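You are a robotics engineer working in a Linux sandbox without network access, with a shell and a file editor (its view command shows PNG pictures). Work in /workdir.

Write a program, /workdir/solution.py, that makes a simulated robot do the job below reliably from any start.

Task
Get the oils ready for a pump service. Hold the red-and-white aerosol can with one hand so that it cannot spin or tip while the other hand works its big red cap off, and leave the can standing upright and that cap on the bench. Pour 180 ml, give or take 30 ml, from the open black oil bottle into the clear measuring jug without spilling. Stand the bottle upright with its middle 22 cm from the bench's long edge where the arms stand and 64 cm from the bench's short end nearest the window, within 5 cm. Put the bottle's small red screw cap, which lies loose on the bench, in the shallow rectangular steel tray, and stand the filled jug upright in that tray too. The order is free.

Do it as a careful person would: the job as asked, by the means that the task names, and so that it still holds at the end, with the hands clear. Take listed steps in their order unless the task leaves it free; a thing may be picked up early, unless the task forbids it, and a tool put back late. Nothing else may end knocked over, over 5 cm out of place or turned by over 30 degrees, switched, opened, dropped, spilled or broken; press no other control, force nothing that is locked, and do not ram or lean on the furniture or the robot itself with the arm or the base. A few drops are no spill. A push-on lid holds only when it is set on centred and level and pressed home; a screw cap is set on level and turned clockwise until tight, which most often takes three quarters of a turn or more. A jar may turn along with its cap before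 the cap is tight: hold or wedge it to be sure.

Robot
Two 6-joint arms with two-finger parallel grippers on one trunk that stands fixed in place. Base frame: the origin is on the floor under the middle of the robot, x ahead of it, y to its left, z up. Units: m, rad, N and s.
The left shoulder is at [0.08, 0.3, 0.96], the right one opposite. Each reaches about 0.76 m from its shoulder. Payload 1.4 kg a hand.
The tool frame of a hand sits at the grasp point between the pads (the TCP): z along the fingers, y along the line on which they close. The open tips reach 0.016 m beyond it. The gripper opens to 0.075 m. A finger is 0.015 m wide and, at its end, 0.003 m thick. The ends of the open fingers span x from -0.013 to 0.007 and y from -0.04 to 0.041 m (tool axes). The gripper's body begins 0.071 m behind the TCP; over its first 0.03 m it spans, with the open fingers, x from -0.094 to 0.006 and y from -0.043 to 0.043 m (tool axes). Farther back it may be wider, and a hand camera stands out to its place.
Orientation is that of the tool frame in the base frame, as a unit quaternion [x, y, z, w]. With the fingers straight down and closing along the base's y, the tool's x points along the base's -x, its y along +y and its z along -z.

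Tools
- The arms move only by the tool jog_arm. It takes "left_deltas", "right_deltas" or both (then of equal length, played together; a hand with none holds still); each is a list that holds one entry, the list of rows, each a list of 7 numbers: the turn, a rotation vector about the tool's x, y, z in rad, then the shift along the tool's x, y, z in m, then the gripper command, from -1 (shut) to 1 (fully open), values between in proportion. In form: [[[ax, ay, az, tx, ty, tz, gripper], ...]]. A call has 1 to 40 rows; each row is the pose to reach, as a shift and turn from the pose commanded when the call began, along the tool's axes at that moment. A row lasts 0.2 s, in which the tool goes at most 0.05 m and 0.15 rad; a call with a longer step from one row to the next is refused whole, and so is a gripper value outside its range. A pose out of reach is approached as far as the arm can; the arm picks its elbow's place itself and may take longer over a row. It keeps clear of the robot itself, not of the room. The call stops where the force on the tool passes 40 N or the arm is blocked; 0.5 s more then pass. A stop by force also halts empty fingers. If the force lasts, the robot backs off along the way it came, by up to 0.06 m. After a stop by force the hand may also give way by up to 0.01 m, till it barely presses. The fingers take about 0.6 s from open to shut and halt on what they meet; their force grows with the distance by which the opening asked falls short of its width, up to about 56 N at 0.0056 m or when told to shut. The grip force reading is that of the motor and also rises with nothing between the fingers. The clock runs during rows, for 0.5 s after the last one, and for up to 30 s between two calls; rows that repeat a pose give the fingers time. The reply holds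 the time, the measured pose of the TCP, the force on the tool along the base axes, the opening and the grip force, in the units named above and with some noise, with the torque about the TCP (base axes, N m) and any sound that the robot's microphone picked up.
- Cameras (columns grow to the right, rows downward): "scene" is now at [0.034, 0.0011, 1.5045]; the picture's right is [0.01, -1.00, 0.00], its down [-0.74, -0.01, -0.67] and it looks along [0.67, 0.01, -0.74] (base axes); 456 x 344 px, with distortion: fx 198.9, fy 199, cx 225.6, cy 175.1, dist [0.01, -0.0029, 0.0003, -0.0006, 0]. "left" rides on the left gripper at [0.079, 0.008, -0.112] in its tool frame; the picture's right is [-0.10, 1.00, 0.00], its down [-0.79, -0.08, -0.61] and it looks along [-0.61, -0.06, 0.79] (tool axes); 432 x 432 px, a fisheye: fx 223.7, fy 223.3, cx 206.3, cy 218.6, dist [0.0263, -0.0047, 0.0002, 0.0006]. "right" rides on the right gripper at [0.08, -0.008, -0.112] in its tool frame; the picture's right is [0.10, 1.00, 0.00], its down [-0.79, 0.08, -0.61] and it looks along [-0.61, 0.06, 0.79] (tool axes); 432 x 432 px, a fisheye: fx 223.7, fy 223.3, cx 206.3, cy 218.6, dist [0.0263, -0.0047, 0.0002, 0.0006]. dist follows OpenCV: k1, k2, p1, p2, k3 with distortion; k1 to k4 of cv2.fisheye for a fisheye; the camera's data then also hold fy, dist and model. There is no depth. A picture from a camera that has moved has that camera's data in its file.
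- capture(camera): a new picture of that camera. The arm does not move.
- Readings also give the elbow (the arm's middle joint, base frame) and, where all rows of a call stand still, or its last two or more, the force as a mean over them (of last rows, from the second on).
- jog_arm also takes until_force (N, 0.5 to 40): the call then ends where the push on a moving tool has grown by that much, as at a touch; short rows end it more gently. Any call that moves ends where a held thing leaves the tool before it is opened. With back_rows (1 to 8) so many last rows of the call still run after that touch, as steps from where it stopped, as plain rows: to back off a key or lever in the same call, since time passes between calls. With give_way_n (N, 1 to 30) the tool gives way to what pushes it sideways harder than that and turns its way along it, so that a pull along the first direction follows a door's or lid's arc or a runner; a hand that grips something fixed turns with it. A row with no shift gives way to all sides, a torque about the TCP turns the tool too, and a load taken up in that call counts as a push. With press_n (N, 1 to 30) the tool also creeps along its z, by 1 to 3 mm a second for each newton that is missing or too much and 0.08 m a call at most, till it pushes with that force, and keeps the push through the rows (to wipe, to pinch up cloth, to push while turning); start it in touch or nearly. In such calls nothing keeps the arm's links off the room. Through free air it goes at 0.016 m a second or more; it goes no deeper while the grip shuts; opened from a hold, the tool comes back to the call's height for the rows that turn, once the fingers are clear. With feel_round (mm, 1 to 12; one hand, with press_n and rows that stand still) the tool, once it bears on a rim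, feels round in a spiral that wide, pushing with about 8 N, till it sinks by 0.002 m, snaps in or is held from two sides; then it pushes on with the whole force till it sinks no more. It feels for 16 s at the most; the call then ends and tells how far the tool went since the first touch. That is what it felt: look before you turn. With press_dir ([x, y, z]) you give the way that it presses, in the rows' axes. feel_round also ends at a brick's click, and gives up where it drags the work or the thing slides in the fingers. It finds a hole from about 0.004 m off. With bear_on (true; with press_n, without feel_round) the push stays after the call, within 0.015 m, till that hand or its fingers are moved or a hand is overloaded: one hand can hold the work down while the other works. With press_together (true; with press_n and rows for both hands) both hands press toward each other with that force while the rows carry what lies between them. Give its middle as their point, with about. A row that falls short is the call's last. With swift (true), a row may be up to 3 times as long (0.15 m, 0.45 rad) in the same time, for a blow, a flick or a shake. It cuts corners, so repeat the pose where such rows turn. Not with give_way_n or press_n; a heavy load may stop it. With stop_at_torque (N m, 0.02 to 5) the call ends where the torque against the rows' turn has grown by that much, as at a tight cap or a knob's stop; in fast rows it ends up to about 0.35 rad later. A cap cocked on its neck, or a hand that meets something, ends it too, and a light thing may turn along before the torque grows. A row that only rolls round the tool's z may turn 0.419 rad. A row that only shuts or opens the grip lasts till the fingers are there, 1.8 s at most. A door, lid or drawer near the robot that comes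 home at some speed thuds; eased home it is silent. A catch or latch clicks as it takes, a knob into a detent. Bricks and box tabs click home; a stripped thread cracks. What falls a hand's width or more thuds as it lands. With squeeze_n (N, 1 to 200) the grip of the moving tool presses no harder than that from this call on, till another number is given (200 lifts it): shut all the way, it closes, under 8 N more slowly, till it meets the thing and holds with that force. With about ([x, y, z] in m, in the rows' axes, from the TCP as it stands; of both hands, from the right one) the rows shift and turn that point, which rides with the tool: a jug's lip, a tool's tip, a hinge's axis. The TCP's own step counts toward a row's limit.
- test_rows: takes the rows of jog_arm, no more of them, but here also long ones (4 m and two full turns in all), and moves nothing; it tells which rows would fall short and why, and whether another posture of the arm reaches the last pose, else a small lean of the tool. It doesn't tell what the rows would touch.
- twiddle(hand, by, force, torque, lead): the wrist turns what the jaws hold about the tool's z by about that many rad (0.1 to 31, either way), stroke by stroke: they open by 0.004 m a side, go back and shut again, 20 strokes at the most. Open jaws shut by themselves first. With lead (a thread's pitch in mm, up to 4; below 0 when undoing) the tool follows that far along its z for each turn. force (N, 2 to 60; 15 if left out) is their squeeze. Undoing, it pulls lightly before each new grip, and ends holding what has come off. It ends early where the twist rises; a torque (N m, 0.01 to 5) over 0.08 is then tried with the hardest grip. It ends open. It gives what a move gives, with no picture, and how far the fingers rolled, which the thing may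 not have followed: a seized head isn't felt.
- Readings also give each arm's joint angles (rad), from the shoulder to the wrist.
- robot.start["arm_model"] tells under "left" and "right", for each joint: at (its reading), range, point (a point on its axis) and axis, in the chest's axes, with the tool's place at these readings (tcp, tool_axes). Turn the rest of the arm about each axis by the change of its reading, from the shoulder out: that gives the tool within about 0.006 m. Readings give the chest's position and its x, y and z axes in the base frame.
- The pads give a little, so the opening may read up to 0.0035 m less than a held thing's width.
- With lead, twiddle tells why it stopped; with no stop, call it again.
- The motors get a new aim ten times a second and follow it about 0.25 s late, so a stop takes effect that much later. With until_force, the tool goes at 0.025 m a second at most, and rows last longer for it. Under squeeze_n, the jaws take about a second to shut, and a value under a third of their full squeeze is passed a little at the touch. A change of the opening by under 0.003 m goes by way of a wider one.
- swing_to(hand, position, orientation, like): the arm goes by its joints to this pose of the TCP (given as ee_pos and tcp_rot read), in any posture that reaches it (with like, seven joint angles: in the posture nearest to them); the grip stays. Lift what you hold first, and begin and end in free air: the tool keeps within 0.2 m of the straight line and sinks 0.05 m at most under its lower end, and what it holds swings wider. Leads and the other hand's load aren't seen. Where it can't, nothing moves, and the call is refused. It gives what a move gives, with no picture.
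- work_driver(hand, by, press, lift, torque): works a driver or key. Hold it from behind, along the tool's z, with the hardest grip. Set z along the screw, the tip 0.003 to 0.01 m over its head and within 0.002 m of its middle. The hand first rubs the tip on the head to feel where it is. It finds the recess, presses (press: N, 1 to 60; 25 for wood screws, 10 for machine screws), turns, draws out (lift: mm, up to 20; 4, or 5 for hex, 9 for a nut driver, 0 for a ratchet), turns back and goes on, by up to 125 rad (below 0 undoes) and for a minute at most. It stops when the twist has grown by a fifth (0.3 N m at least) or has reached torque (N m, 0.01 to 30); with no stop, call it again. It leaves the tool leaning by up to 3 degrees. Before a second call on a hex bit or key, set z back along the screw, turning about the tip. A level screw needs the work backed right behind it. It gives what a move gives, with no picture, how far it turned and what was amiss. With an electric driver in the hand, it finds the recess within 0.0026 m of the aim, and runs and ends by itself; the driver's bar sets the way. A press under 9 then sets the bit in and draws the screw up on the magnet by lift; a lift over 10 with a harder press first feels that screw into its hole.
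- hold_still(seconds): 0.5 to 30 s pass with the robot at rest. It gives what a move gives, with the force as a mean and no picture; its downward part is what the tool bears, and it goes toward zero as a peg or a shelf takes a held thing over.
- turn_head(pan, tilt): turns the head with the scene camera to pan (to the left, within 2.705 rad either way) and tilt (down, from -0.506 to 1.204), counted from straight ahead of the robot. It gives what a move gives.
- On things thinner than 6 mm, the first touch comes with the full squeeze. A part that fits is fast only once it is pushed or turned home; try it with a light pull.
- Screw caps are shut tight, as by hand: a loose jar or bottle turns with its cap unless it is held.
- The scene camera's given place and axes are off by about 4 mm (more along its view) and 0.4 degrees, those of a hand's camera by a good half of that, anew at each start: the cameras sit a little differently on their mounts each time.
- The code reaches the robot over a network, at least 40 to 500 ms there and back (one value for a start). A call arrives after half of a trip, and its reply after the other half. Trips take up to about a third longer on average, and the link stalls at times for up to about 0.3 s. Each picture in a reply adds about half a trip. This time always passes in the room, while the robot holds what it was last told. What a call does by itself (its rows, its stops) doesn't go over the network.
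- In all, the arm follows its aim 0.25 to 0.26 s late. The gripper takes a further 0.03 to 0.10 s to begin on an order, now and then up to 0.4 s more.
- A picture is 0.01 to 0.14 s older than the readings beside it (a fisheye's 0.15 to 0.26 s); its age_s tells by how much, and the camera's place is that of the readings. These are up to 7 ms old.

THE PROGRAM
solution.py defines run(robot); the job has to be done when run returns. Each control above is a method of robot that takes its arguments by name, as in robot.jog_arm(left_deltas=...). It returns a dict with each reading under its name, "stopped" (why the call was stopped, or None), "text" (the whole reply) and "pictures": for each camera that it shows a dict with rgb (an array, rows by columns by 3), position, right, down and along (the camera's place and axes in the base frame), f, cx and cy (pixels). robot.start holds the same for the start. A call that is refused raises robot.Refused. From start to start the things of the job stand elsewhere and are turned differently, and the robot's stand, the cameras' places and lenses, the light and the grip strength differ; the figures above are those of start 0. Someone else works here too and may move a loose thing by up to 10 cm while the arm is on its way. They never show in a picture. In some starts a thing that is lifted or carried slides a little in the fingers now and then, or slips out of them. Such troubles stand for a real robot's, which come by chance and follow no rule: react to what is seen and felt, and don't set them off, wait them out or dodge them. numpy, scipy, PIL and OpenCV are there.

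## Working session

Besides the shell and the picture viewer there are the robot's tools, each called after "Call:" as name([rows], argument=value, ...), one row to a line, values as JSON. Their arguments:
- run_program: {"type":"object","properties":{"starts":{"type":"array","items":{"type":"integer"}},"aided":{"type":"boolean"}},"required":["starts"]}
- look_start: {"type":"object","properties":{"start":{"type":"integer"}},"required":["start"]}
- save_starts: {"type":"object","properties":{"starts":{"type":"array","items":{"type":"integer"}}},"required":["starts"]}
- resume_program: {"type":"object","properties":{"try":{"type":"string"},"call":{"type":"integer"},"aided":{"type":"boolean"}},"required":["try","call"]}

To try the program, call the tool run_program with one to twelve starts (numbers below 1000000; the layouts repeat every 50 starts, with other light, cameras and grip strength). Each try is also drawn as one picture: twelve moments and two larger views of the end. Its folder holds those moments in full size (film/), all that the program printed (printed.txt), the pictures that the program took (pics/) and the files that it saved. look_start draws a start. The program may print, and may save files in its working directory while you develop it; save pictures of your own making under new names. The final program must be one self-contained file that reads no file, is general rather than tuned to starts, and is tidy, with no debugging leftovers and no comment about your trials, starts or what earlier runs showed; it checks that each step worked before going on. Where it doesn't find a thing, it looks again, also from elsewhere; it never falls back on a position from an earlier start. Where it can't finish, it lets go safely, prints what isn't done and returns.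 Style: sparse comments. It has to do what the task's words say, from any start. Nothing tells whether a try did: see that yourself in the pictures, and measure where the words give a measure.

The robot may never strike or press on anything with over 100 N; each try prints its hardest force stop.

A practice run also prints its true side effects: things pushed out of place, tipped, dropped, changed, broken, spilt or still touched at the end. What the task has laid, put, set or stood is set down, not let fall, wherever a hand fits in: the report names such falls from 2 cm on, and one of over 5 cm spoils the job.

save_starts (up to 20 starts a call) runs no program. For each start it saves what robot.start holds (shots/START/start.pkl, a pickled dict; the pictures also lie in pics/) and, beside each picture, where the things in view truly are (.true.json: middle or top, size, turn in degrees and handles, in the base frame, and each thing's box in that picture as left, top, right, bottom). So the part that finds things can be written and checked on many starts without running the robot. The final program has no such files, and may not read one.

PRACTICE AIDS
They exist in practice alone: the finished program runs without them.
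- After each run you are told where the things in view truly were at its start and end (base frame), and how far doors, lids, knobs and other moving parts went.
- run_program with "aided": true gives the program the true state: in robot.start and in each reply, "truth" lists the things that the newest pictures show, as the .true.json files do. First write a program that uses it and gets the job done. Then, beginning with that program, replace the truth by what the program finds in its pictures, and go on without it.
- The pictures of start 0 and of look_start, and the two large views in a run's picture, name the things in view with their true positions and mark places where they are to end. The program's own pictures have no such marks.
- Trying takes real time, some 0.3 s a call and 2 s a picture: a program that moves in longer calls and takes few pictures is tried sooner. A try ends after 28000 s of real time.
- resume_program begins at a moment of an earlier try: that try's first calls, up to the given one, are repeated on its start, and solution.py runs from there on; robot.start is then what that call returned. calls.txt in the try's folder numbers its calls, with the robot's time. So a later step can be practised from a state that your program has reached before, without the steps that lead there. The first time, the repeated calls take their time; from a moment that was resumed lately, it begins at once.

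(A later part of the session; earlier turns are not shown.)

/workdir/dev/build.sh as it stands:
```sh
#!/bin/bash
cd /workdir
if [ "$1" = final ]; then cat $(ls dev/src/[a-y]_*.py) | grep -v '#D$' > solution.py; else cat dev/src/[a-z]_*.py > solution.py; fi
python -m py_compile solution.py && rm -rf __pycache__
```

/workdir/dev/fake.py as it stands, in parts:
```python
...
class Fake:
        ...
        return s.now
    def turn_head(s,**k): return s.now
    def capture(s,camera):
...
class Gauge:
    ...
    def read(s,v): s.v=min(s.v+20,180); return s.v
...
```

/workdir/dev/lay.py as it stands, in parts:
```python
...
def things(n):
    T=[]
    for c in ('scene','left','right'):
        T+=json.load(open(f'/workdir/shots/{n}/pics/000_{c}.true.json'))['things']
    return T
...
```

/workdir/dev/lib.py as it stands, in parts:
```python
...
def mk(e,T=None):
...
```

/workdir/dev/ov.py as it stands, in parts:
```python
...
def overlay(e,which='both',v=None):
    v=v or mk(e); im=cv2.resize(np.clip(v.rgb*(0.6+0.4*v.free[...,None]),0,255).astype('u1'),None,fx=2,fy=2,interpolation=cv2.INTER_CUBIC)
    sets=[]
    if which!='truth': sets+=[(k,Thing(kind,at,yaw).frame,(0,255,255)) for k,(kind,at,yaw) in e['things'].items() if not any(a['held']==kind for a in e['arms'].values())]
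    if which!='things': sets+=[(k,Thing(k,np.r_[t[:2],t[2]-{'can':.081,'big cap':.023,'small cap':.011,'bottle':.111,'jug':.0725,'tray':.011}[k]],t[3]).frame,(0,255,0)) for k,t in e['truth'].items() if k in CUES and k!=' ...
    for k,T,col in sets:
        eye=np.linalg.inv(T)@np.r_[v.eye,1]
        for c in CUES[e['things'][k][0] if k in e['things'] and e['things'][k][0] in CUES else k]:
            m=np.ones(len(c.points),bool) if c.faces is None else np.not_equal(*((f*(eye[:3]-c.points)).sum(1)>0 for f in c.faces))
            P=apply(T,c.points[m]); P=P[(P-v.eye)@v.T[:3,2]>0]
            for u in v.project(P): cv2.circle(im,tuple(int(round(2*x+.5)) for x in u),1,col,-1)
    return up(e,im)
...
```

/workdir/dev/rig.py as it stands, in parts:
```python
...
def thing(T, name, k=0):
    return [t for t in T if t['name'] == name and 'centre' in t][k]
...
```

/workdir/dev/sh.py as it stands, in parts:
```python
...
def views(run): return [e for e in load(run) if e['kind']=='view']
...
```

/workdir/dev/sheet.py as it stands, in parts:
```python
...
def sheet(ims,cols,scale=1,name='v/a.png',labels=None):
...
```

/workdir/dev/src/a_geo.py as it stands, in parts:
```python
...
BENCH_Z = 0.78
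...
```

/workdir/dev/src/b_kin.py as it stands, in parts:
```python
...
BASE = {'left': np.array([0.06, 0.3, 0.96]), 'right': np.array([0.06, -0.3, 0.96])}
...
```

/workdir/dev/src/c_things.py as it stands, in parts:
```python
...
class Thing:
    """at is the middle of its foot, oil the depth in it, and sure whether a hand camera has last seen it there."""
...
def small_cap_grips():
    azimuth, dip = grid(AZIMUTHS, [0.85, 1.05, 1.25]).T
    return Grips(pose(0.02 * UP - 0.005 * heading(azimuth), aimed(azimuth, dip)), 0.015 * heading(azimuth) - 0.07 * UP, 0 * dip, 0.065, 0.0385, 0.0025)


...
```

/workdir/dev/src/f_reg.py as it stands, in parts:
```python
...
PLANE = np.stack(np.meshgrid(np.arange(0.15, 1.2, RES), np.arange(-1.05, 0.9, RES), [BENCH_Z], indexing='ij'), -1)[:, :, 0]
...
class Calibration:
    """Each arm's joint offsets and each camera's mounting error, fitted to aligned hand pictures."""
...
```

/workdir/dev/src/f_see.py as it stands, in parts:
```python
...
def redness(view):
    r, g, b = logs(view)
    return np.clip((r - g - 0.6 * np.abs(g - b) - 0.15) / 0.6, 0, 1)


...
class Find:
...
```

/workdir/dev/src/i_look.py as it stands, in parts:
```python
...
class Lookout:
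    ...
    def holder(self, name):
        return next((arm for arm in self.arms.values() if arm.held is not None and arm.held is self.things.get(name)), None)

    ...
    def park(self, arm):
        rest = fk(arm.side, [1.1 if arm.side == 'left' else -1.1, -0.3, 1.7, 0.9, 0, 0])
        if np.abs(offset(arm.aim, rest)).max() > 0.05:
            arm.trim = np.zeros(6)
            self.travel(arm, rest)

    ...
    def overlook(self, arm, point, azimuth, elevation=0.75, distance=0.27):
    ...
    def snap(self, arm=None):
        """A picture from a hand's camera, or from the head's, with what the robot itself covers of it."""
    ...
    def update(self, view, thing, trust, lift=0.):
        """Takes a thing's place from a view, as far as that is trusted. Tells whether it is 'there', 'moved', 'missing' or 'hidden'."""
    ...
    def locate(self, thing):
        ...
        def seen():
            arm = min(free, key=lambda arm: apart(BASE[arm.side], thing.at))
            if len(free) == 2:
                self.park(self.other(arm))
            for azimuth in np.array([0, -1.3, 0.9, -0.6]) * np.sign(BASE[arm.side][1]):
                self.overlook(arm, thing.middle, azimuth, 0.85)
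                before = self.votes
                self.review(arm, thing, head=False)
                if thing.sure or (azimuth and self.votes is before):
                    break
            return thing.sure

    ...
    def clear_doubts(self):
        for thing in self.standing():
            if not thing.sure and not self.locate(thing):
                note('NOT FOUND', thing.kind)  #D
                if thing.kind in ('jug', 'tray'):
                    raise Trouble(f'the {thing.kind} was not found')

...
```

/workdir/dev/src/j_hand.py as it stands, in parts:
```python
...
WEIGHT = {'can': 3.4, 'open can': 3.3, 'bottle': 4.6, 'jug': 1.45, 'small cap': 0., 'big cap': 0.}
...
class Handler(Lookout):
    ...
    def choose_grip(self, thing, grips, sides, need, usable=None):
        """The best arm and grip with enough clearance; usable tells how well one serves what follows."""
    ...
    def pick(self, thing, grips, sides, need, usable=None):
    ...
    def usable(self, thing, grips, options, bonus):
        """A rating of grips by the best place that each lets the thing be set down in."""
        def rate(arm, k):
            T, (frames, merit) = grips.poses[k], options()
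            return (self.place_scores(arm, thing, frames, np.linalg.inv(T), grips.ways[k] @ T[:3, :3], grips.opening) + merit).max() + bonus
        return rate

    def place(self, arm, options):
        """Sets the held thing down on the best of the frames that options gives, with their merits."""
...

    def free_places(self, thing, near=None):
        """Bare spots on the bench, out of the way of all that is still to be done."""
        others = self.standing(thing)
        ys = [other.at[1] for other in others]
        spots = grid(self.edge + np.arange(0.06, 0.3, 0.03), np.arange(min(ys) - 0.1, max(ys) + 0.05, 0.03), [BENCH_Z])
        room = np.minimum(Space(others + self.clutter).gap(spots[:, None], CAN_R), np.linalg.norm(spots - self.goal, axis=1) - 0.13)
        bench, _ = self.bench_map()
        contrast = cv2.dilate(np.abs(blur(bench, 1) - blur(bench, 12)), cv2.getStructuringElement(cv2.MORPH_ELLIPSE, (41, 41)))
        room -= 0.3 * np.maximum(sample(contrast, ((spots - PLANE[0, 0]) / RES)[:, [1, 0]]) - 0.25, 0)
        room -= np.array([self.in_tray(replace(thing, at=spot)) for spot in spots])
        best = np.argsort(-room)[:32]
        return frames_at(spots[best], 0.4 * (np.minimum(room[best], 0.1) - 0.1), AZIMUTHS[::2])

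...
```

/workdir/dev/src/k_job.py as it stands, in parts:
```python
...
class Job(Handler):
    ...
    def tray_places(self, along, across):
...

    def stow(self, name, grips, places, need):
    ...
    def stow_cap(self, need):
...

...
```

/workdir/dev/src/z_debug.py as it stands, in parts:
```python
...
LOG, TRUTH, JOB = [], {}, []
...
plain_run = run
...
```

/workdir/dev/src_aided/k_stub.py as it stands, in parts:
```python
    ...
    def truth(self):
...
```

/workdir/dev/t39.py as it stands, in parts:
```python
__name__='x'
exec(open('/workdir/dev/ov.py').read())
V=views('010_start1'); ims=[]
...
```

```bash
            self.travel(arm, self.pour_poses(arm, azimuth, sense, np.zeros(1))[0])
            seen = self.track(self.sight(self.snap(watcher), jug), jug)
            note('from the post', told(seen), seen.thing.at - jug.at)  #D
            if seen.quality > 0.8 * LEAST['jug'] and apart(seen.thing.at, jug.at) < 0.025:
                return azimuth, sense, seen
            jug.sure = False
        raise Trouble('the jug is not where it was seen')

    def pour(self, arm):
        watcher, jug = self.other(arm), self.things['jug']
        azimuth, sense, seen = self.line_up(arm, watcher)
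        tilt, levels = 0., []

        def tip(end, step):
            nonlocal tilt
            start, tilt = tilt, end
            tilts = np.linspace(start, end, 2 + int(abs(end - start) / step))[1:]
            arm.play(self.pour_poses(arm, azimuth, sense, np.radians(tilts)), self.weight(arm.held))

        def gauge():
            view = self.snap(watcher)
            depth = oil_depth(view, seen.thing.at, jug.oil + 0.016)
            if not depth and (jug.oil > 0.007 or self.sight(view, jug).refine(seen.thing, 0.002).quality < 0.5 * seen.quality):
                jug.sure = False
                raise Trouble('the jug was lost from sight while pouring')
            jug.oil = depth or jug.oil
            levels.append((self.now['clock'], self.poured))
            note('pour', self.now['clock'], tilt, self.poured)  #D

        def fill():
            del levels[:]
            gauge()
            while True:
                (then, was), (now, level) = levels[-3:][0], levels[-1]
                rate = max(level - was, 0) / max(now - then, 0.1)
                if level + rate * (0.3 + 0.18 * (now - then)) > TARGET_ML - 3 or tilt > 112:
                    return tilt
                wanted = np.clip((TARGET_ML - level) / 4, 7, 18)
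                tip(tilt + (np.clip((wanted - rate) / 8, 0, 1) if level else 2 if tilt < 86 else 1), 1.1)
                gauge()

        try:
            arm.settle(0.004, 2)
            for end, step in ((55, 3), (76, 2)):
                tip(end, step)
                arm.settle(0.003, 2)
            for _ in range(3):
                reached = fill()
                tip(74, 5)
                arm.wait(5)
                gauge()
                if self.poured > TARGET_ML - 12 or reached > 112:
                    break
                tip(reached - 2, 2)
        finally:
            if arm.gripping:
                tip(min(tilt, 70), 6)
                tip(0, 4)
        self.park(watcher)

    def fill_jug(self, need):
        self.pour(self.take_bottle(need))
        if self.poured < TARGET_ML - 22:
            raise Trouble('too little oil came out')

    def stand_bottle(self, need):
        bottle, necks = self.things['bottle'], neck_grips()
        arm = self.holder('bottle') or self.pick(bottle, necks, ('right',), need, self.usable(bottle, necks, self.bottle_places, 0.01))
        self.place(arm, self.bottle_places)
        self.park(arm)

    # The tray

    def tray_places(self, along, across):
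        spots = apply(self.things['tray'].frame, grid(np.r_[along, np.negative(along)], across, [TRAY_FLOOR]))
        return frames_at(spots, np.zeros(len(spots)), AZIMUTHS)

    def stow(self, name, grips, places, need):
        thing, arm, tray = self.things[name], self.holder(name), self.things['tray']
        if arm is None:
            tray.sure = False
            arm = self.pick(thing, grips, ('left',), need, self.usable(thing, grips, places, 0.025))
        self.place(arm, places)
        thing.sure = False
        self.clear_doubts()

    def stow_cap(self, need):
        self.stow('small cap', small_cap_grips(), lambda: self.tray_places([0.058], [-0.022, 0, 0.022]), need)

    def stow_jug(self, need):
        self.stow('jug', jug_grips(), lambda: self.tray_places([0.02, 0.026], [0]), need)

    # The whole

    def undone(self):
        """The steps that are still open, with their names and the things that they take in hand."""
        things, held = self.things, self.holder
        filled = self.poured >= TARGET_ML - 22
        steps = [(self.uncap, 'taking the cap off the can', ('can', 'big cap'), things['can'].kind == 'open can'),
                 (self.fill_jug, 'pouring the oil', () if filled else ('bottle',), filled),
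                 (self.stand_bottle, 'standing the bottle in its place', ('bottle',), apart(things['bottle'].at, self.goal) < 0.036),
                 (self.stow_cap, 'putting the small cap in the tray', ('small cap',), self.in_tray(things['small cap'], 0.01)),
                 (self.stow_jug, 'standing the jug in the tray', ('jug',), self.in_tray(things['jug'], 0.04))]
        return [(step, name, any(map(held, takes))) for step, name, takes, done in steps if not done or any(map(held, takes))]

    def attempt(self, action, *arguments):
        """Runs an action and gives its trouble, if any, once the hands are safe again."""
        try:
            action(*arguments)
        except (Trouble, self.robot.Refused) as trouble:
            note('TROUBLE', trouble, [f.name for f in traceback.extract_tb(trouble.__traceback__)])  #D
            if action != self.recover:
                any(self.attempt(self.recover) is None for _ in range(3))
            return trouble

    def inspect(self):
        for thing in self.standing():
            thing.sure = False
        self.clear_doubts()

    def work(self):
        """Takes the open steps in turn; one that fails waits for the others and is tried with less clearance."""
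        failures, cramped, inspected = Counter(), Counter(), False
        for _ in range(30):
            steps = self.undone()
            if any(step == self.fill_jug for step, _, _ in steps):
                steps = [entry for entry in steps if entry[0] != self.stow_jug and (entry[0] != self.stand_bottle or failures[self.fill_jug] >= 6)]
            steps = [(not busy, failures[step], i, step) for i, (step, _, busy) in enumerate(steps) if failures[step] < 6]
            if not steps:
                if inspected:
                    return
                self.attempt(self.inspect)
                inspected = True
                continue
            step, inspected = min(steps)[-1], False
            note('==', step.__name__)  #D
            trouble = self.attempt(step, 0.008 - 0.004 * min(cramped[step], 3))
            failures[step] += trouble is not None
            cramped[step] += isinstance(trouble, Cramped)

    def rise(self):
        for arm in self.arms.values():
            arm.follow([fk(arm.side, ik(arm.side, arm.aim) - np.outer(np.linspace(0.05, 0.75, 13), np.eye(6)[1]))])
            self.park(arm)

    def finish(self):
        for arm in self.arms.values():
            if arm.held is not None:
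                self.attempt(self.place, arm, lambda: self.free_places(arm.held))
            self.attempt(self.park, arm)


def run(robot):
    job = Job(robot)
    trouble = job.attempt(job.rise) or job.attempt(job.survey) and job.attempt(job.survey)
    if trouble:
        print(f'Nothing is done: {trouble}.')
        return
    job.work()
    job.finish()
    for _, name, _ in job.undone():
        print(f'Not done: {name}.')
    for name, thing in job.things.items():
        if not thing.sure:
            print(f'Not seen standing in its place at the end: the {name}.')
    print(f'The jug holds about {job.poured:.0f} ml.')
EOF
cat > dev/src/z_debug.py <<'EOF'


import pickle, traceback, time
LOG, TRUTH, JOB = [], {}, []
HALF = {'can': .081, 'open can': .081, 'big cap': .023, 'small cap': .011, 'bottle': .1115, 'jug': .0725, 'tray': .011}


def show(a):
    if isinstance(a, (tuple, list)): return '(' + ' '.join(map(show, a)) + ')'
    if isinstance(a, np.ndarray): return '[' + ' '.join('%.1f' % (1000 * v) for v in a.ravel()) + ']'
    return '%.4g' % a if isinstance(a, float) else str(a)


def note(*a):
    open('log.txt', 'a').write(' '.join(map(show, a)) + '\n')


def told(find):
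    kind = find.thing.kind; t = TRUTH.get(kind.replace('open ', '')); s = '%.2f/%.2f' % (find.quality, find.share)
    if t is None: return s + show(find.thing.at)
    per = {'jug': 2 * np.pi, 'bottle': np.pi, 'tray': np.pi}.get(kind)
    return s + '<%.0f %.0f %.0f%s>' % (*(1e3 * (find.thing.at + HALF[kind] * UP - t[:3])), ' %.0fd' % np.degrees(wrap(find.thing.yaw - t[3], per)) if per else '')


def note_move(arm, part):
    now, s = arm.job.now, arm.side
    e = offset(arm.pose, arm.aim) * [1, 1, 1, .0573, .0573, .0573]
    who = [f.name for f in traceback.extract_stack()[-6:-2]]
    LOG.append(dict(kind='move', side=s, commands=ik(s, part), q=ik(s, arm.read), load=arm.load, held=arm.held and arm.held.kind, hold=arm.hold, clock=now['clock'], who=who, opening=arm.opening, force=now[s + '_force'], torque=now[s + '_wrist_torque']))
    note('   ~', s[0], who[-2] + '.' + who[-1], now['clock'], arm.pose[:3, 3], 'e', e, 'F', now[s + '_force'], 'w', arm.width, now['stopped'] or '', now.get('heard') or '')
    if now['stopped']: note('STOP', now['stopped'], now['text'][:300])
    if now.get('heard'): note('HEARD', now['heard'])


def note_view(job, camera, reply, view):
    seen = {}; tag = '.'.join(f.name for f in traceback.extract_stack()[-4:-2])
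    for t in reply.get('truth', []):
        if t['name'].startswith('front'): TRUTH['edge'], TRUTH['end'] = t['top'][0] - .125, t['top'][1] - .73
        if 'centre' not in t or 'size' not in t: continue
        k = {'motor oil bottle': 'bottle', 'measuring jug': 'jug', 'penetrating oil can': 'can', 'steel parts tray': 'tray'}.get(t['name'])
        if t['name'] == 'lid': k = 'big cap' if t['size'][0] > .05 else 'small cap'
        if k is None: continue
        yaw = np.radians(t['yaw'])
        seen[k] = TRUTH[k] = np.r_[np.array(t['centre']) - (k == 'jug') * .012 * heading(yaw), yaw, t.get('tilt', 0)]
    LOG.append(dict(kind='view', camera=camera, tag=tag, picture=reply['pictures'][camera], T=view.T, truth=dict(TRUTH), seen=seen, clock=job.now['clock'], now={k: v for k, v in job.now.items() if k not in ('pictures', 'text', 'truth')},
                    x=job.calibration.x.copy(), things={k: (t.kind, t.at.copy(), t.yaw, t.oil) for k, t in job.things.items()},
                    arms={s: dict(q=ik(s, a.pose), held=a.held and a.held.kind, hold=a.hold, width=a.width) for s, a in job.arms.items()}))
    held = [(a.held.kind, seen[k][:3] - apply(a.pose @ a.hold, HALF[k] * UP[None])[0], 'tilt', seen[k][4]) for a in job.arms.values() for k in seen if a.held is not None and a.held is job.things.get(k)]
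    note('view', sum(e['kind'] == 'view' for e in LOG) - 1, camera, tag, *held)


plain_run = run


def run(robot):
    try:
        plain_run(robot)
    except Exception:
        note('CRASH', traceback.format_exc()); print('CRASH')
    note('cpu', time.process_time())
    pickle.dump(LOG, open('log.pkl', 'wb'))
EOF
dev/build.sh; wc -l solution.py
```

```text
1819 solution.py
```

```bash
cd /workdir; python - <<'EOF'
s=open('dev/fake.py').read()
a=s.index('    def turn_head')
s=s[:a]+'''    class Refused(Exception): pass
    def turn_head(s,**k): return s.now
    def hold_still(s,**k): return s.now
    def capture(s,camera):
        r=dict(pictures=s.start['pictures'],truth=s.T if s.first else []); s.first=False; return r
W={'left':0,'right':0}
for k in WEIGHT: WEIGHT[k]=0
ML_WEIGHT=0
def about(s):
    s.scene=s.snap(); s.edge,s.end=TRUTH['edge'],TRUTH['end']; s.goal=np.array([s.edge+.22,s.end+.64,BENCH_Z])
    s.things={k:Thing(k,np.r_[t[:2],BENCH_Z],t[3]*(k in('bottle','jug','tray')),0,True) for k,t in TRUTH.items() if k in('can','bottle','jug','tray','small cap')}
Job.look_about=about
def review(s,arm,focus=None,head=True):
    if focus: focus.sure=True
    return True
Job.review=review; Job.confirm=lambda *a:True
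Calibration.count=lambda s,side:4
Job.bench_map=lambda s:(np.zeros(PLANE.shape[:2],'f4'),0)
Job.track=lambda s,sight,t,lift=0:Find(t,.5,1)
def spot(s,a,can): W[a.side]=.065; return can
Job.spot_cap=spot
c0=Job.close
def close(s,a,n,g,k): W[a.side]=g.width; c0(s,a,n,g,k)
Job.close=close
l0=Job.let_go
def let_go(s,a): W[a.side]=0; l0(s,a)
Job.let_go=let_go
def oil_depth(v,at,most): return min(most-.016+.003,.0245)
_print=print
for n in eval(sys.argv[1]):
    open('log.txt','w'); TRUTH.clear(); LOG.clear(); t=time.time(); r=Fake(n); W.update(left=0,right=0); out=[]
    print=lambda *a:out.append(a[0])
    plain_run(r)
    L=[l.split() for l in open('log.txt')]
    num=lambda l:[1000*float(x) for x in l[1:4] if x.replace('.','').replace('-','').isdigit()][0]
    _print(n,'%.0fs'%(time.time()-t),'%.0f'%r.now['clock'],' '.join('!'+'_'.join(l[1:7]) if l[0]=='TROUBLE' else f"{l[0][0]}{l[1][:3]}:{num(l):.0f}" for l in L if l[0] in('grip','place','meet','TROUBLE') or l[:2]==['pour','plan']),*out[:-1],flush=True)
'''
s=s.replace("W[0])","W[k])")
open('dev/fake.py','w').write(s)
EOF
export OMP_NUM_THREADS=1 OPENBLAS_NUM_THREADS=1; (python dev/fake.py "[0,1,4,10,21]" a > /tmp/a.txt 2>&1 &  python dev/fake.py "[23,24,29,31,34]" b > /tmp/b.txt 2>&1; wait); cat /tmp/a.txt /tmp/b.txt
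```

```text
0 5s 412 gcan:34 m0.0:27 pope:40 pbig:27 gbot:24 gbot:24 ppla:99 pbot:40 gsma:39 psma:14 gjug:40 pjug:17
1 7s 444 gcan:33 m0.0:32 pope:38 pbig:20 gbot:11 gbot:40 pbot:33 gbot:33 ppla:95 pbot:40 gsma:22 psma:15 gjug:40 pjug:17
4 12s 390 gcan:34 m0.0:30 pope:40 pbig:19 gbot:15 gbot:15 ppla:104 pbot:-8 gsma:8 !no_room_to_take_the_small gjug:40 pjug:18 gsma:4 !no_room_to_take_the_small gsma:3 !no_room_to_set_the_small !no_room_to_set_the_small !no_room_to_set_the_small !no_room_to_set_the_small !no_place_to_look_from_(attempt psma:40 Not done: putting the small cap in the tray. Not seen standing in its place at the end: the jug. Not seen standing in its place at the end: the tray. Not seen standing in its place at the end: the big cap.
10 7s 463 gcan:34 m0.0:31 pope:40 pbig:27 gbot:11 gbot:40 pbot:31 gbot:32 ppla:94 pbot:2 gsma:40 psma:15 gjug:40 pjug:17
21 8s 429 gcan:32 m0.0:32 pope:35 pbig:11 gbot:11 gbot:40 pbot:38 gbot:33 ppla:83 pbot:40 gsma:8 !no_room_to_take_the_small gjug:40 pjug:18 gsma:19 psma:-6
23 6s 434 gcan:34 m0.0:30 pope:40 pbig:31 gbot:11 gbot:40 pbot:37 gbot:35 ppla:108 pbot:6 gsma:40 psma:15 gjug:40 pjug:17
24 11s 437 gcan:33 m0.0:28 pope:39 pbig:19 gbot:37 gbot:37 ppla:118 pbot:40 gsma:8 !no_room_to_take_the_small gjug:40 pjug:18 gsma:19 psma:-6
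29 11s 440 gcan:34 m0.0:27 pope:39 pbig:-7 gbot:11 gbot:40 pbot:39 gbot:34 ppla:109 pbot:40 gsma:8 !no_room_to_take_the_small gjug:40 pjug:18 gsma:18 psma:-7
31 14s 455 gcan:34 m0.0:31 pope:39 pbig:18 gbot:11 gbot:40 pbot:37 gbot:37 ppla:115 pbot:40 gsma:8 !no_room_to_take_the_small gjug:40 pjug:18 gsma:19 psma:-6
34 21s 424 gcan:34 m0.0:31 pope:40 pbig:33 gbot:11 gbot:40 pbot:40 gbot:37 ppla:115 pbot:40 gsma:8 !no_room_to_take_the_small gjug:40 pjug:18 gsma:4 !no_room_to_take_the_small gsma:3 !no_room_to_set_the_small !no_room_to_set_the_small !no_room_to_set_the_small !no_room_to_set_the_small !no_place_to_look_from_(attempt psma:40 Not done: putting the small cap in the tray. Not seen standing in its place at the end: the jug. Not seen standing in its place at the end: the tray. Not seen standing in its place at the end: the big cap.
```

```bash
cd /workdir; python - <<'EOF'
p='dev/src/k_job.py'; s=open(p).read()
s=s.replace('''    def stow_cap(self, need):
        self.stow('small cap', small_cap_grips(), lambda: self.tray_places([0.058], [-0.022, 0, 0.022]), need)
''','''    def stow_cap(self, need):
        """Where the left hand has no room to take the cap, the right one first moves it into the open."""
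        cap, grips, left, right = self.things['small cap'], small_cap_grips(), self.arms['left'], self.arms['right']

        def places():
            return self.tray_places([0.058], [-0.022, 0, 0.022])

        if not self.holder('small cap'):
            self.clear_doubts()
            self.park(right)
            if self.choose_grip(cap, grips, ('left',), need + 0.004, self.usable(cap, grips, places, 0.025)) is None:
                spots = self.free_places(cap, left)
                self.pick(cap, grips, ('right',), need, self.usable(cap, grips, lambda: spots, 0.025))
        if right.held is cap:
            self.place(right, lambda: self.free_places(cap, left))
            self.park(right)
        self.stow('small cap', grips, places, need)
''')
open(p,'w').write(s)
p='dev/src/j_hand.py'; s=open(p).read()
s=s.replace('''    def free_places(self, thing, near=None):
        """Bare spots on the bench, out of the way of all that is still to be done."""''','''    def free_places(self, thing, taker=None):
        """Bare spots on the bench, out of the way of all that is still to be done, and within reach of an arm that is to take the thing."""''')
s=s.replace('''        best = np.argsort(-room)[:32]
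''','''        if taker:
            room -= 0.7 * np.maximum(np.linalg.norm((spots - BASE[taker.side])[:, :2], axis=1) - 0.54, 0) + 0.7 * np.maximum(spots[:, 1] - 0.1, 0)
        best = np.argsort(-room)[:32]
''')
open(p,'w').write(s)
p='dev/src/i_look.py'; s=open(p).read()
s=s.replace('''                self.overlook(arm, thing.middle, azimuth, 0.85)
                before = self.votes
''','''                try:
                    self.overlook(arm, thing.middle, azimuth, 0.85)
                except Cramped:
                    continue
                before = self.votes
''')
open(p,'w').write(s)
EOF
dev/build.sh; export OMP_NUM_THREADS=1 OPENBLAS_NUM_THREADS=1; (python dev/fake.py "range(0,40,2)" a > /tmp/a.txt 2>&1 &  python dev/fake.py "range(1,40,2)" b > /tmp/b.txt 2>&1; wait); cat /tmp/a.txt /tmp/b.txt | sort -n | awk '{bad=0; for(i=4;i<=NF;i++){split($i,a,":"); if(a[2]=="" || (a[2]+0<11)) bad=1}; if(bad||gsub(/gsma/,"gsma")>2) print}' | cut -c1-260
```

```text
4 8s 462 gcan:34 m0.0:30 pope:40 pbig:19 gbot:15 gbot:15 ppla:104 pbot:-8 gsma:12 gsma:15 psma:12 gsma:39 psma:14 gjug:40 pjug:18
5 8s 486 gcan:34 m0.0:31 pope:40 pbig:15 gbot:11 gbot:32 pbot:22 gbot:24 ppla:110 pbot:14 gsma:12 gsma:20 psma:1 gsma:24 psma:14 gjug:40 pjug:18
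8 10s 523 gcan:31 m0.0:31 pope:37 pbig:8 gbot:11 gbot:40 pbot:37 gbot:35 ppla:100 pbot:31 gsma:12 gsma:9 psma:-11 gsma:21 psma:14 gjug:40 pjug:18
10 8s 463 gcan:34 m0.0:31 pope:40 pbig:27 gbot:11 gbot:40 pbot:31 gbot:32 ppla:94 pbot:2 gsma:40 gsma:40 psma:15 gjug:40 pjug:17
13 6s 402 gcan:34 m0.0:19 pope:40 pbig:9 gbot:24 gbot:24 ppla:83 pbot:40 gsma:39 gsma:39 psma:14 gjug:40 pjug:17
20 5s 420 gcan:34 m0.0:30 pope:39 pbig:6 gbot:32 gbot:32 ppla:107 pbot:24 gsma:29 gsma:29 psma:14 gjug:40 pjug:17
21 7s 418 gcan:32 m0.0:32 pope:35 pbig:11 gbot:11 gbot:40 pbot:38 gbot:33 ppla:83 pbot:40 gsma:12 gsma:8 !no_room_to_take_the_small gjug:40 pjug:18 gsma:19 gsma:19 psma:-6
22 7s 408 gcan:29 m0.0:31 pope:35 pbig:9 gbot:37 gbot:37 ppla:109 pbot:40 gsma:40 gsma:40 psma:15 gjug:40 pjug:17
23 10s 434 gcan:34 m0.0:30 pope:40 pbig:31 gbot:11 gbot:40 pbot:37 gbot:35 ppla:108 pbot:6 gsma:40 gsma:40 psma:15 gjug:40 pjug:17
24 8s 482 gcan:33 m0.0:28 pope:39 pbig:19 gbot:37 gbot:37 ppla:118 pbot:40 gsma:12 gsma:22 psma:24 gsma:40 psma:15 gjug:40 pjug:17
29 8s 489 gcan:34 m0.0:27 pope:39 pbig:-7 gbot:11 gbot:40 pbot:39 gbot:34 ppla:109 pbot:40 gsma:12 gsma:18 psma:22 gsma:40 psma:15 gjug:40 pjug:17
31 6s 494 gcan:34 m0.0:31 pope:39 pbig:18 gbot:11 gbot:40 pbot:37 gbot:37 ppla:115 pbot:40 gsma:12 gsma:33 psma:25 gsma:40 psma:15 gjug:40 pjug:17
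33 5s 455 gcan:34 m0.0:31 pope:40 pbig:16 gbot:11 gbot:22 pbot:12 gbot:26 ppla:110 pbot:10 gsma:30 gsma:30 psma:14 gjug:40 pjug:17
34 6s 489 gcan:34 m0.0:31 pope:40 pbig:33 gbot:11 gbot:40 pbot:40 gbot:37 ppla:115 pbot:40 gsma:12 gsma:9 psma:21 gsma:27 psma:14 gjug:40 pjug:18
```

Call:
run_program(starts=[0,2], aided=true)

```text
start 0: the program ran to its end; ended at 999 s after 494 calls; force stops 0; side effects: none; picture: runs/013_start0/film.png
truly, at the start (base frame, m): penetrating oil can middle [0.531, -0.37, 0.861], turned 138.0 degrees; motor oil bottle middle [0.481, -0.17, 0.891], turned 24.0 degrees; measuring jug middle [0.608, 0.08, 0.852], turned 90.0 degrees; front strip of the bench top [0.515, -0.09, 0.78], turned -90.0 degrees; lid middle [0.5, -0.03, 0.791], turned -90.0 degrees; steel parts tray middle [0.517, 0.316, 0.791], turned -131.0 degrees; steel parts tray top [0.517, 0.316, 0.782], turned -131.0 degrees; lid middle [0.531, -0.37, 0.933], turned 138.0 degrees; short T-spanner middle [0.744, 0.46, 0.786], turned 18.0 degrees; clutch rotor middle [0.625, 0.625, 0.84], turned to -0.0 degrees (shut 0.0, open 360.0); 24 mm spanner middle [0.68, -0.422, 0.787], turned -88.0 degrees; stripped engine middle [0.651, 0.647, 0.844], turned -90.0 degrees; primer bulb middle [0.595, 0.688, 0.873], slid to -0.0 (shut 0.0, open 0.006)
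truly, at the end (base frame, m): penetrating oil can middle [0.531, -0.37, 0.861], turned 138.0 degrees; motor oil bottle middle [0.609, -0.177, 0.891], turned -4.0 degrees; measuring jug middle [0.487, 0.29, 0.854], turned -167.0 degrees; front strip of the bench top [0.515, -0.09, 0.78], turned -90.0 degrees; lid middle [0.556, 0.349, 0.792], turned -68.0 degrees; steel parts tray middle [0.517, 0.316, 0.791], turned -131.0 degrees; steel parts tray top [0.517, 0.316, 0.782], turned -131.0 degrees; lid middle [0.531, -0.37, 0.933], turned 138.0 degrees
truly, parts that move: clutch rotor turns from 0 (shut) to 360 (open) degrees: -0 at the start, -0 to -0 on the way, -0 at the end; primer bulb slides from 0 (shut) to 6 (open) mm: -0 at the start, -0 to -0 on the way, -0 at the end; choke lever turns from 0 (shut) to 60 (open) degrees: 0 at the start, 0 to 0 on the way, 0 at the end; clutch rotor turns from 0 (shut) to 360 (open) degrees: -0 at the start, -0 to -0 on the way, -0 at the end; clutch drum turns from 0 (shut) to 360 (open) degrees: 0 at the start, 0 to 0 on the way, 0 at the end; clutch rotor turns from 0 (shut) to 360 (open) degrees: 0 at the start, 0 to 0 on the way, 0 at the end
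Not done: taking the cap off the can.
The jug holds about 171 ml.

start 2: the program ran to its end; ended at 1592 s after 737 calls; force stops 0; side effects: none; picture: runs/013_start2/film.png
truly, at the start (base frame, m): penetrating oil can middle [0.474, -0.224, 0.861], turned 111.0 degrees; motor oil bottle middle [0.566, -0.049, 0.891], turned -27.0 degrees; measuring jug middle [0.594, 0.113, 0.852], turned 90.0 degrees; front strip of the bench top [0.465, -0.04, 0.78], turned -90.0 degrees; lid middle [0.45, 0.02, 0.791], turned -90.0 degrees; steel parts tray middle [0.423, 0.235, 0.791], turned -107.0 degrees; steel parts tray top [0.423, 0.235, 0.782], turned -107.0 degrees; lid middle [0.474, -0.224, 0.933], turned 111.0 degrees; 24 mm spanner middle [0.63, -0.372, 0.787], turned -88.0 degrees; short T-spanner middle [0.694, 0.51, 0.786], turned 18.0 degrees; loose clutch middle [0.796, 0.321, 0.785], turned -90.0 degrees; clutch rotor middle [0.575, 0.675, 0.84], turned to -0.0 degrees (shut 0.0, open 360.0); stripped engine middle [0.601, 0.697, 0.844], turned -90.0 degrees
truly, at the end (base frame, m): penetrating oil can middle [0.474, -0.224, 0.861], turned 111.0 degrees; motor oil bottle middle [0.547, -0.125, 0.891], turned -29.0 degrees; measuring jug middle [0.4, 0.213, 0.854], turned 165.0 degrees; front strip of the bench top [0.465, -0.04, 0.78], turned -90.0 degrees; lid middle [0.435, 0.29, 0.792], turned 45.0 degrees; steel parts tray middle [0.423, 0.235, 0.791], turned -107.0 degrees; steel parts tray top [0.423, 0.235, 0.782], turned -107.0 degrees
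truly, parts that move: clutch rotor turns from 0 (shut) to 360 (open) degrees: -0 at the start, -0 to -0 on the way, -0 at the end; clutch drum turns from 0 (shut) to 360 (open) degrees: 0 at the start, 0 to 0 on the way, 0 at the end
Not done: taking the cap off the can.
The jug holds about 177 ml.
```

```bash
cd /workdir
grep -v '   ~' runs/013_start0/log.txt | head -120 | cut -c1-170
```

```text
view 0 scene survey.look_about
view 1 scene survey.look_about
view 2 scene survey.look_about
view 3 scene survey.look_about
edges [-2.0 4.7]
candidates can 0.60/1.00<-2 3 0> 0.60/1.00<-2 3 0> 0.41/1.00<74 888 0> 0.41/1.00<74 888 0>
candidates bottle 0.56/1.00<-3 4 1 -0d> 0.56/1.00<-2 4 1 0d> 0.29/1.00<-0 -0 1 85d> 0.21/1.00<68 -26 1 8d>
candidates small cap 0.59/1.00<0 3 0> 0.59/1.00<0 3 0> 0.59/1.00<0 3 0> 0.00/1.00<-92 -520 0>
candidates tray 0.48/1.00<-3 5 0 1d> 0.25/1.00<157 220 0 82d> 0.23/1.00<6 209 0 72d> 0.21/1.00<36 44 0 -3d>
candidates jug 0.40/1.00<1 0 1 -90d> 0.33/1.00<152 485 1 -90d> 0.21/1.00<65 409 1 -90d> 0.21/1.00<84 157 1 -90d>
overlook 0 0.32 0.8
view 4 left calibrate.review
   match 0.3196
register [1.1 3.8 -0.0 -1.4 3.3 1.4]
   tray 0.64/1.00<-6 2 0 1d> shift [-3.2 -3.0 0.0] trust 0.5
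   jug 0.51/1.00<-5 0 1 -90d> shift [-5.8 -0.0 0.0] trust 0.5
review
overlook -1.1 0.32 0.8
view 5 left calibrate.review
   match 0.2325
register [0.4 2.0 5.1 0.6 0.4 0.1]
   small cap 0.51/1.00<-5 -1 0> shift [-5.3 -3.7 0.0] trust 0.5
   jug 0.48/0.96<-3 -3 1 -4d> shift [-0.8 -3.4 0.0] trust 0.5
review
overlook -0.3 0.38 0.8
view 6 left calibrate.review
   match 0.5077
register [0.9 2.6 -0.5 0.3 0.2 -0.2]
   bottle 0.61/1.00<-5 0 1 -0d> shift [-2.0 -4.0 0.0] trust 0.5
   small cap 0.48/1.00<-4 -1 0> shift [-1.4 -1.9 0.0] trust 0.5
   tray 0.70/0.60<-6 -3 0 1d> shift [-2.0 -6.3 0.0] trust 0.5
   jug 0.51/1.00<-5 -3 1 -4d> shift [-2.7 -1.2 0.0] trust 0.5
review
overlook 0.7 0.32 0.8
view 7 left calibrate.review
   match 0.5284
register [2.1 -4.2 1.4 -0.0 -0.1 -0.4]
   tray 0.68/1.00<-10 1 0 0d> shift [-4.7 0.6 0.0] trust 0.5
   jug 0.48/0.63<-9 4 1 -4d> shift [-4.8 6.0 0.0] trust 0.5
review
overlook 0 0.32 0.8
view 8 right calibrate.review
   match 0.517
register [-4.1 0.8 -0.4 1.4 -0.6 -0.6]
   can 0.40/0.92<-6 4 0> shift [-4.0 0.5 0.0] trust 0.5
   bottle 0.39/1.00<-7 2 1 2d> shift [-3.8 -0.5 0.0] trust 0.5
review
overlook 0.3 0.38 0.8
view 9 right calibrate.review
   match 0.4906
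register [-0.8 1.7 -2.2 -0.2 -0.1 0.2]
   far 0.36/0.98<-7 2 1 -1d>
   bottle 0.36/0.98<-7 2 1 -1d> shift [-1.7 0.1 0.0] trust 0.5
   small cap 0.60/1.00<-4 2 0> shift [-1.2 1.5 0.0] trust 0.5
   jug 0.40/0.94<-6 -3 1 -4d> shift [0.9 -3.4 0.0] trust 0.5
review
overlook -0.1 0.38 0.8
view 10 right calibrate.review
   match 0.5139
register [-0.8 -1.3 -1.7 -0.1 -0.1 0.1]
   bottle 0.48/1.00<-6 4 1 -0d> shift [-0.1 2.6 0.0] trust 0.5
   small cap 0.60/1.00<-4 3 0> shift [-0.6 2.4 0.0] trust 0.5
   jug 0.47/0.97<-6 -1 1 -4d> shift [0.3 -0.0 0.0] trust 0.5
review
overlook -0.5 0.32 0.95
view 11 right calibrate.review
   match 0.6469
register [-2.2 -3.5 -1.6 0.2 -0.2 0.0]
   far 0.36/0.85<-3 5 0>
   can 0.36/0.85<-3 5 0> shift [1.0 1.1 0.0] trust 0.5
   far 0.34/0.90<9 14 1 6d>
   bottle 0.34/0.90<9 14 1 6d> shift [15.5 10.9 0.0] trust 0.5
review
== uncap
grip can 0.0344 (right 9)
overlook 0.3927 0.27 0.8
view 12 right reach.review
   match 0.5095
register [-0.3 0.9 -0.2 0.3 -0.1 -0.1]
   can 0.48/1.00<-6 2 0> shift [-2.4 -2.2 0.0] trust 1
   bottle 0.46/1.00<-6 1 1 1d> shift [-7.8 -8.1 0.0] trust 0.5
view 13 scene reach.review
   small cap 0.59/1.00<-4 2 0> shift [-0.0 0.1 0.0] trust 0
   tray 0.48/1.00<-7 3 0 0d> shift [0.5 2.4 0.0] trust 0
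   jug 0.38/1.00<-5 0 1 0d> shift [1.3 0.9 0.0] trust 0
review
view 14 right reach.confirm
   far 0.28/1.00<6 9 0>
   can 0.29/1.00<3 7 -3> shift [8.5 5.0 -2.7] trust 1
view 15 right reach.confirm
   far 0.18/1.00<-1 3 -3>
   can 0.19/1.00<11 6 7> shift [8.3 -1.4 9.7] trust 1
overlook 0 0.27 0.8
view 16 right seen.review
   match 0.5247
register [-0.2 -1.1 0.8 0.2 -0.1 0.0]
   can 0.47/1.00<-6 4 0> shift [-8.4 -3.2 0.0] trust 1
   bottle 0.38/0.69<-9 -2 1 2d> shift [-6.1 -6.5 0.0] trust 0.5
review
grip can 0.0344 (right 9)
overlook 0.3927 0.27 0.8
view 17 right reach.review
   match 0.5028
register [0.5 1.9 -0.5 0.1 -0.1 0.2]
   can 0.51/1.00<-5 1 0> shift [0.5 -3.2 0.0] trust 1
   bottle 0.47/1.00<-5 -1 1 1d> shift [0.0 -2.3 0.0] trust 0.5
view 18 scene reach.review
   small cap 0.58/1.00<-4 2 0> shift [0.1 0.1 0.0] trust 0
   tray 0.48/1.00<-7 3 0 -0d> shift [0.5 2.4 0.0] trust 0
   jug 0.39/1.00<-4 -0 1 0d> shift [1.7 0.4 0.0] trust 0
review
view 19 right reach.confirm
   far 0.29/1.00<5 8 0>
   can 0.30/1.00<4 8 -1> shift [9.3 7.3 -0.8] trust 1
view 20 right reach.confirm
   far 0.18/1.00<0 4 -1>
   can 0.19/1.00<11 6 8> shift [7.0 -1.7 8.8] trust 1
overlook 0 0.27 0.8
view 21 right seen.review
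   match 0.5201
```

```bash
cd /workdir; sed -i "s/for k,(kind,at,yaw) in e\['things'\].items()/for k,(kind,at,yaw,*_) in e['things'].items()/" dev/ov.py; grep -n "confirm" -A2 runs/013_start2/log.txt | grep -v '   ~' | head -12 | cut -c1-150; cat > dev/t45.py <<'EOF'
__name__='x'
exec(open('/workdir/dev/ov.py').read())
ims=[]
for r,idx in (('013_start0',[14,15]),('013_start2',None)):
    V=views(r); idx=idx or [i for i,e in enumerate(V) if 'confirm' in e['tag']][:2]
    for i in idx:
        e=V[i]; ims.append(overlay(e,'things')[60:800,150:750]); v=mk(e); v.rgb=np.repeat(255*redness(v)[...,None],3,2); ims.append(overlay(e,'things',v)[60:800,150:750])
sheet(ims,4,.62)
EOF
python dev/t45.py; ls -la --time-style=full-iso runs/013_start0/pics | sed -n '4p;$p' | cut -c30-; ls -la --time-style=full-iso runs/013_start*/log.* | cut -c30-
```

```text
114:view 14 right reach.confirm
115-   far 0.31/1.00<10 5 0>
116-   can 0.31/1.00<11 6 1> shift [11.6 9.9 0.9] trust 1
--
120:view 15 right reach.confirm
121-   far 0.21/1.00<8 2 1>
122-   can 0.23/1.00<11 5 6> shift [0.5 -1.3 4.7] trust 1
--
152:view 19 right reach.confirm
153-   far 0.30/1.00<9 4 0>
154-   can 0.31/1.00<10 5 1> shift [10.4 11.0 1.0] trust 1
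--
75 1970-01-01 00:00:00.000000000 +0000 000_left.json
24 1970-01-01 00:00:00.000000000 +0000 533_left.png
70542 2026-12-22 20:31:35.967600218 +0000 runs/013_start0/log.pkl
64163 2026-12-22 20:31:35.883056043 +0000 runs/013_start0/log.txt
29053 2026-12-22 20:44:54.155564373 +0000 runs/013_start2/log.pkl
91506 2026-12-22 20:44:53.977124308 +0000 runs/013_start2/log.txt
```

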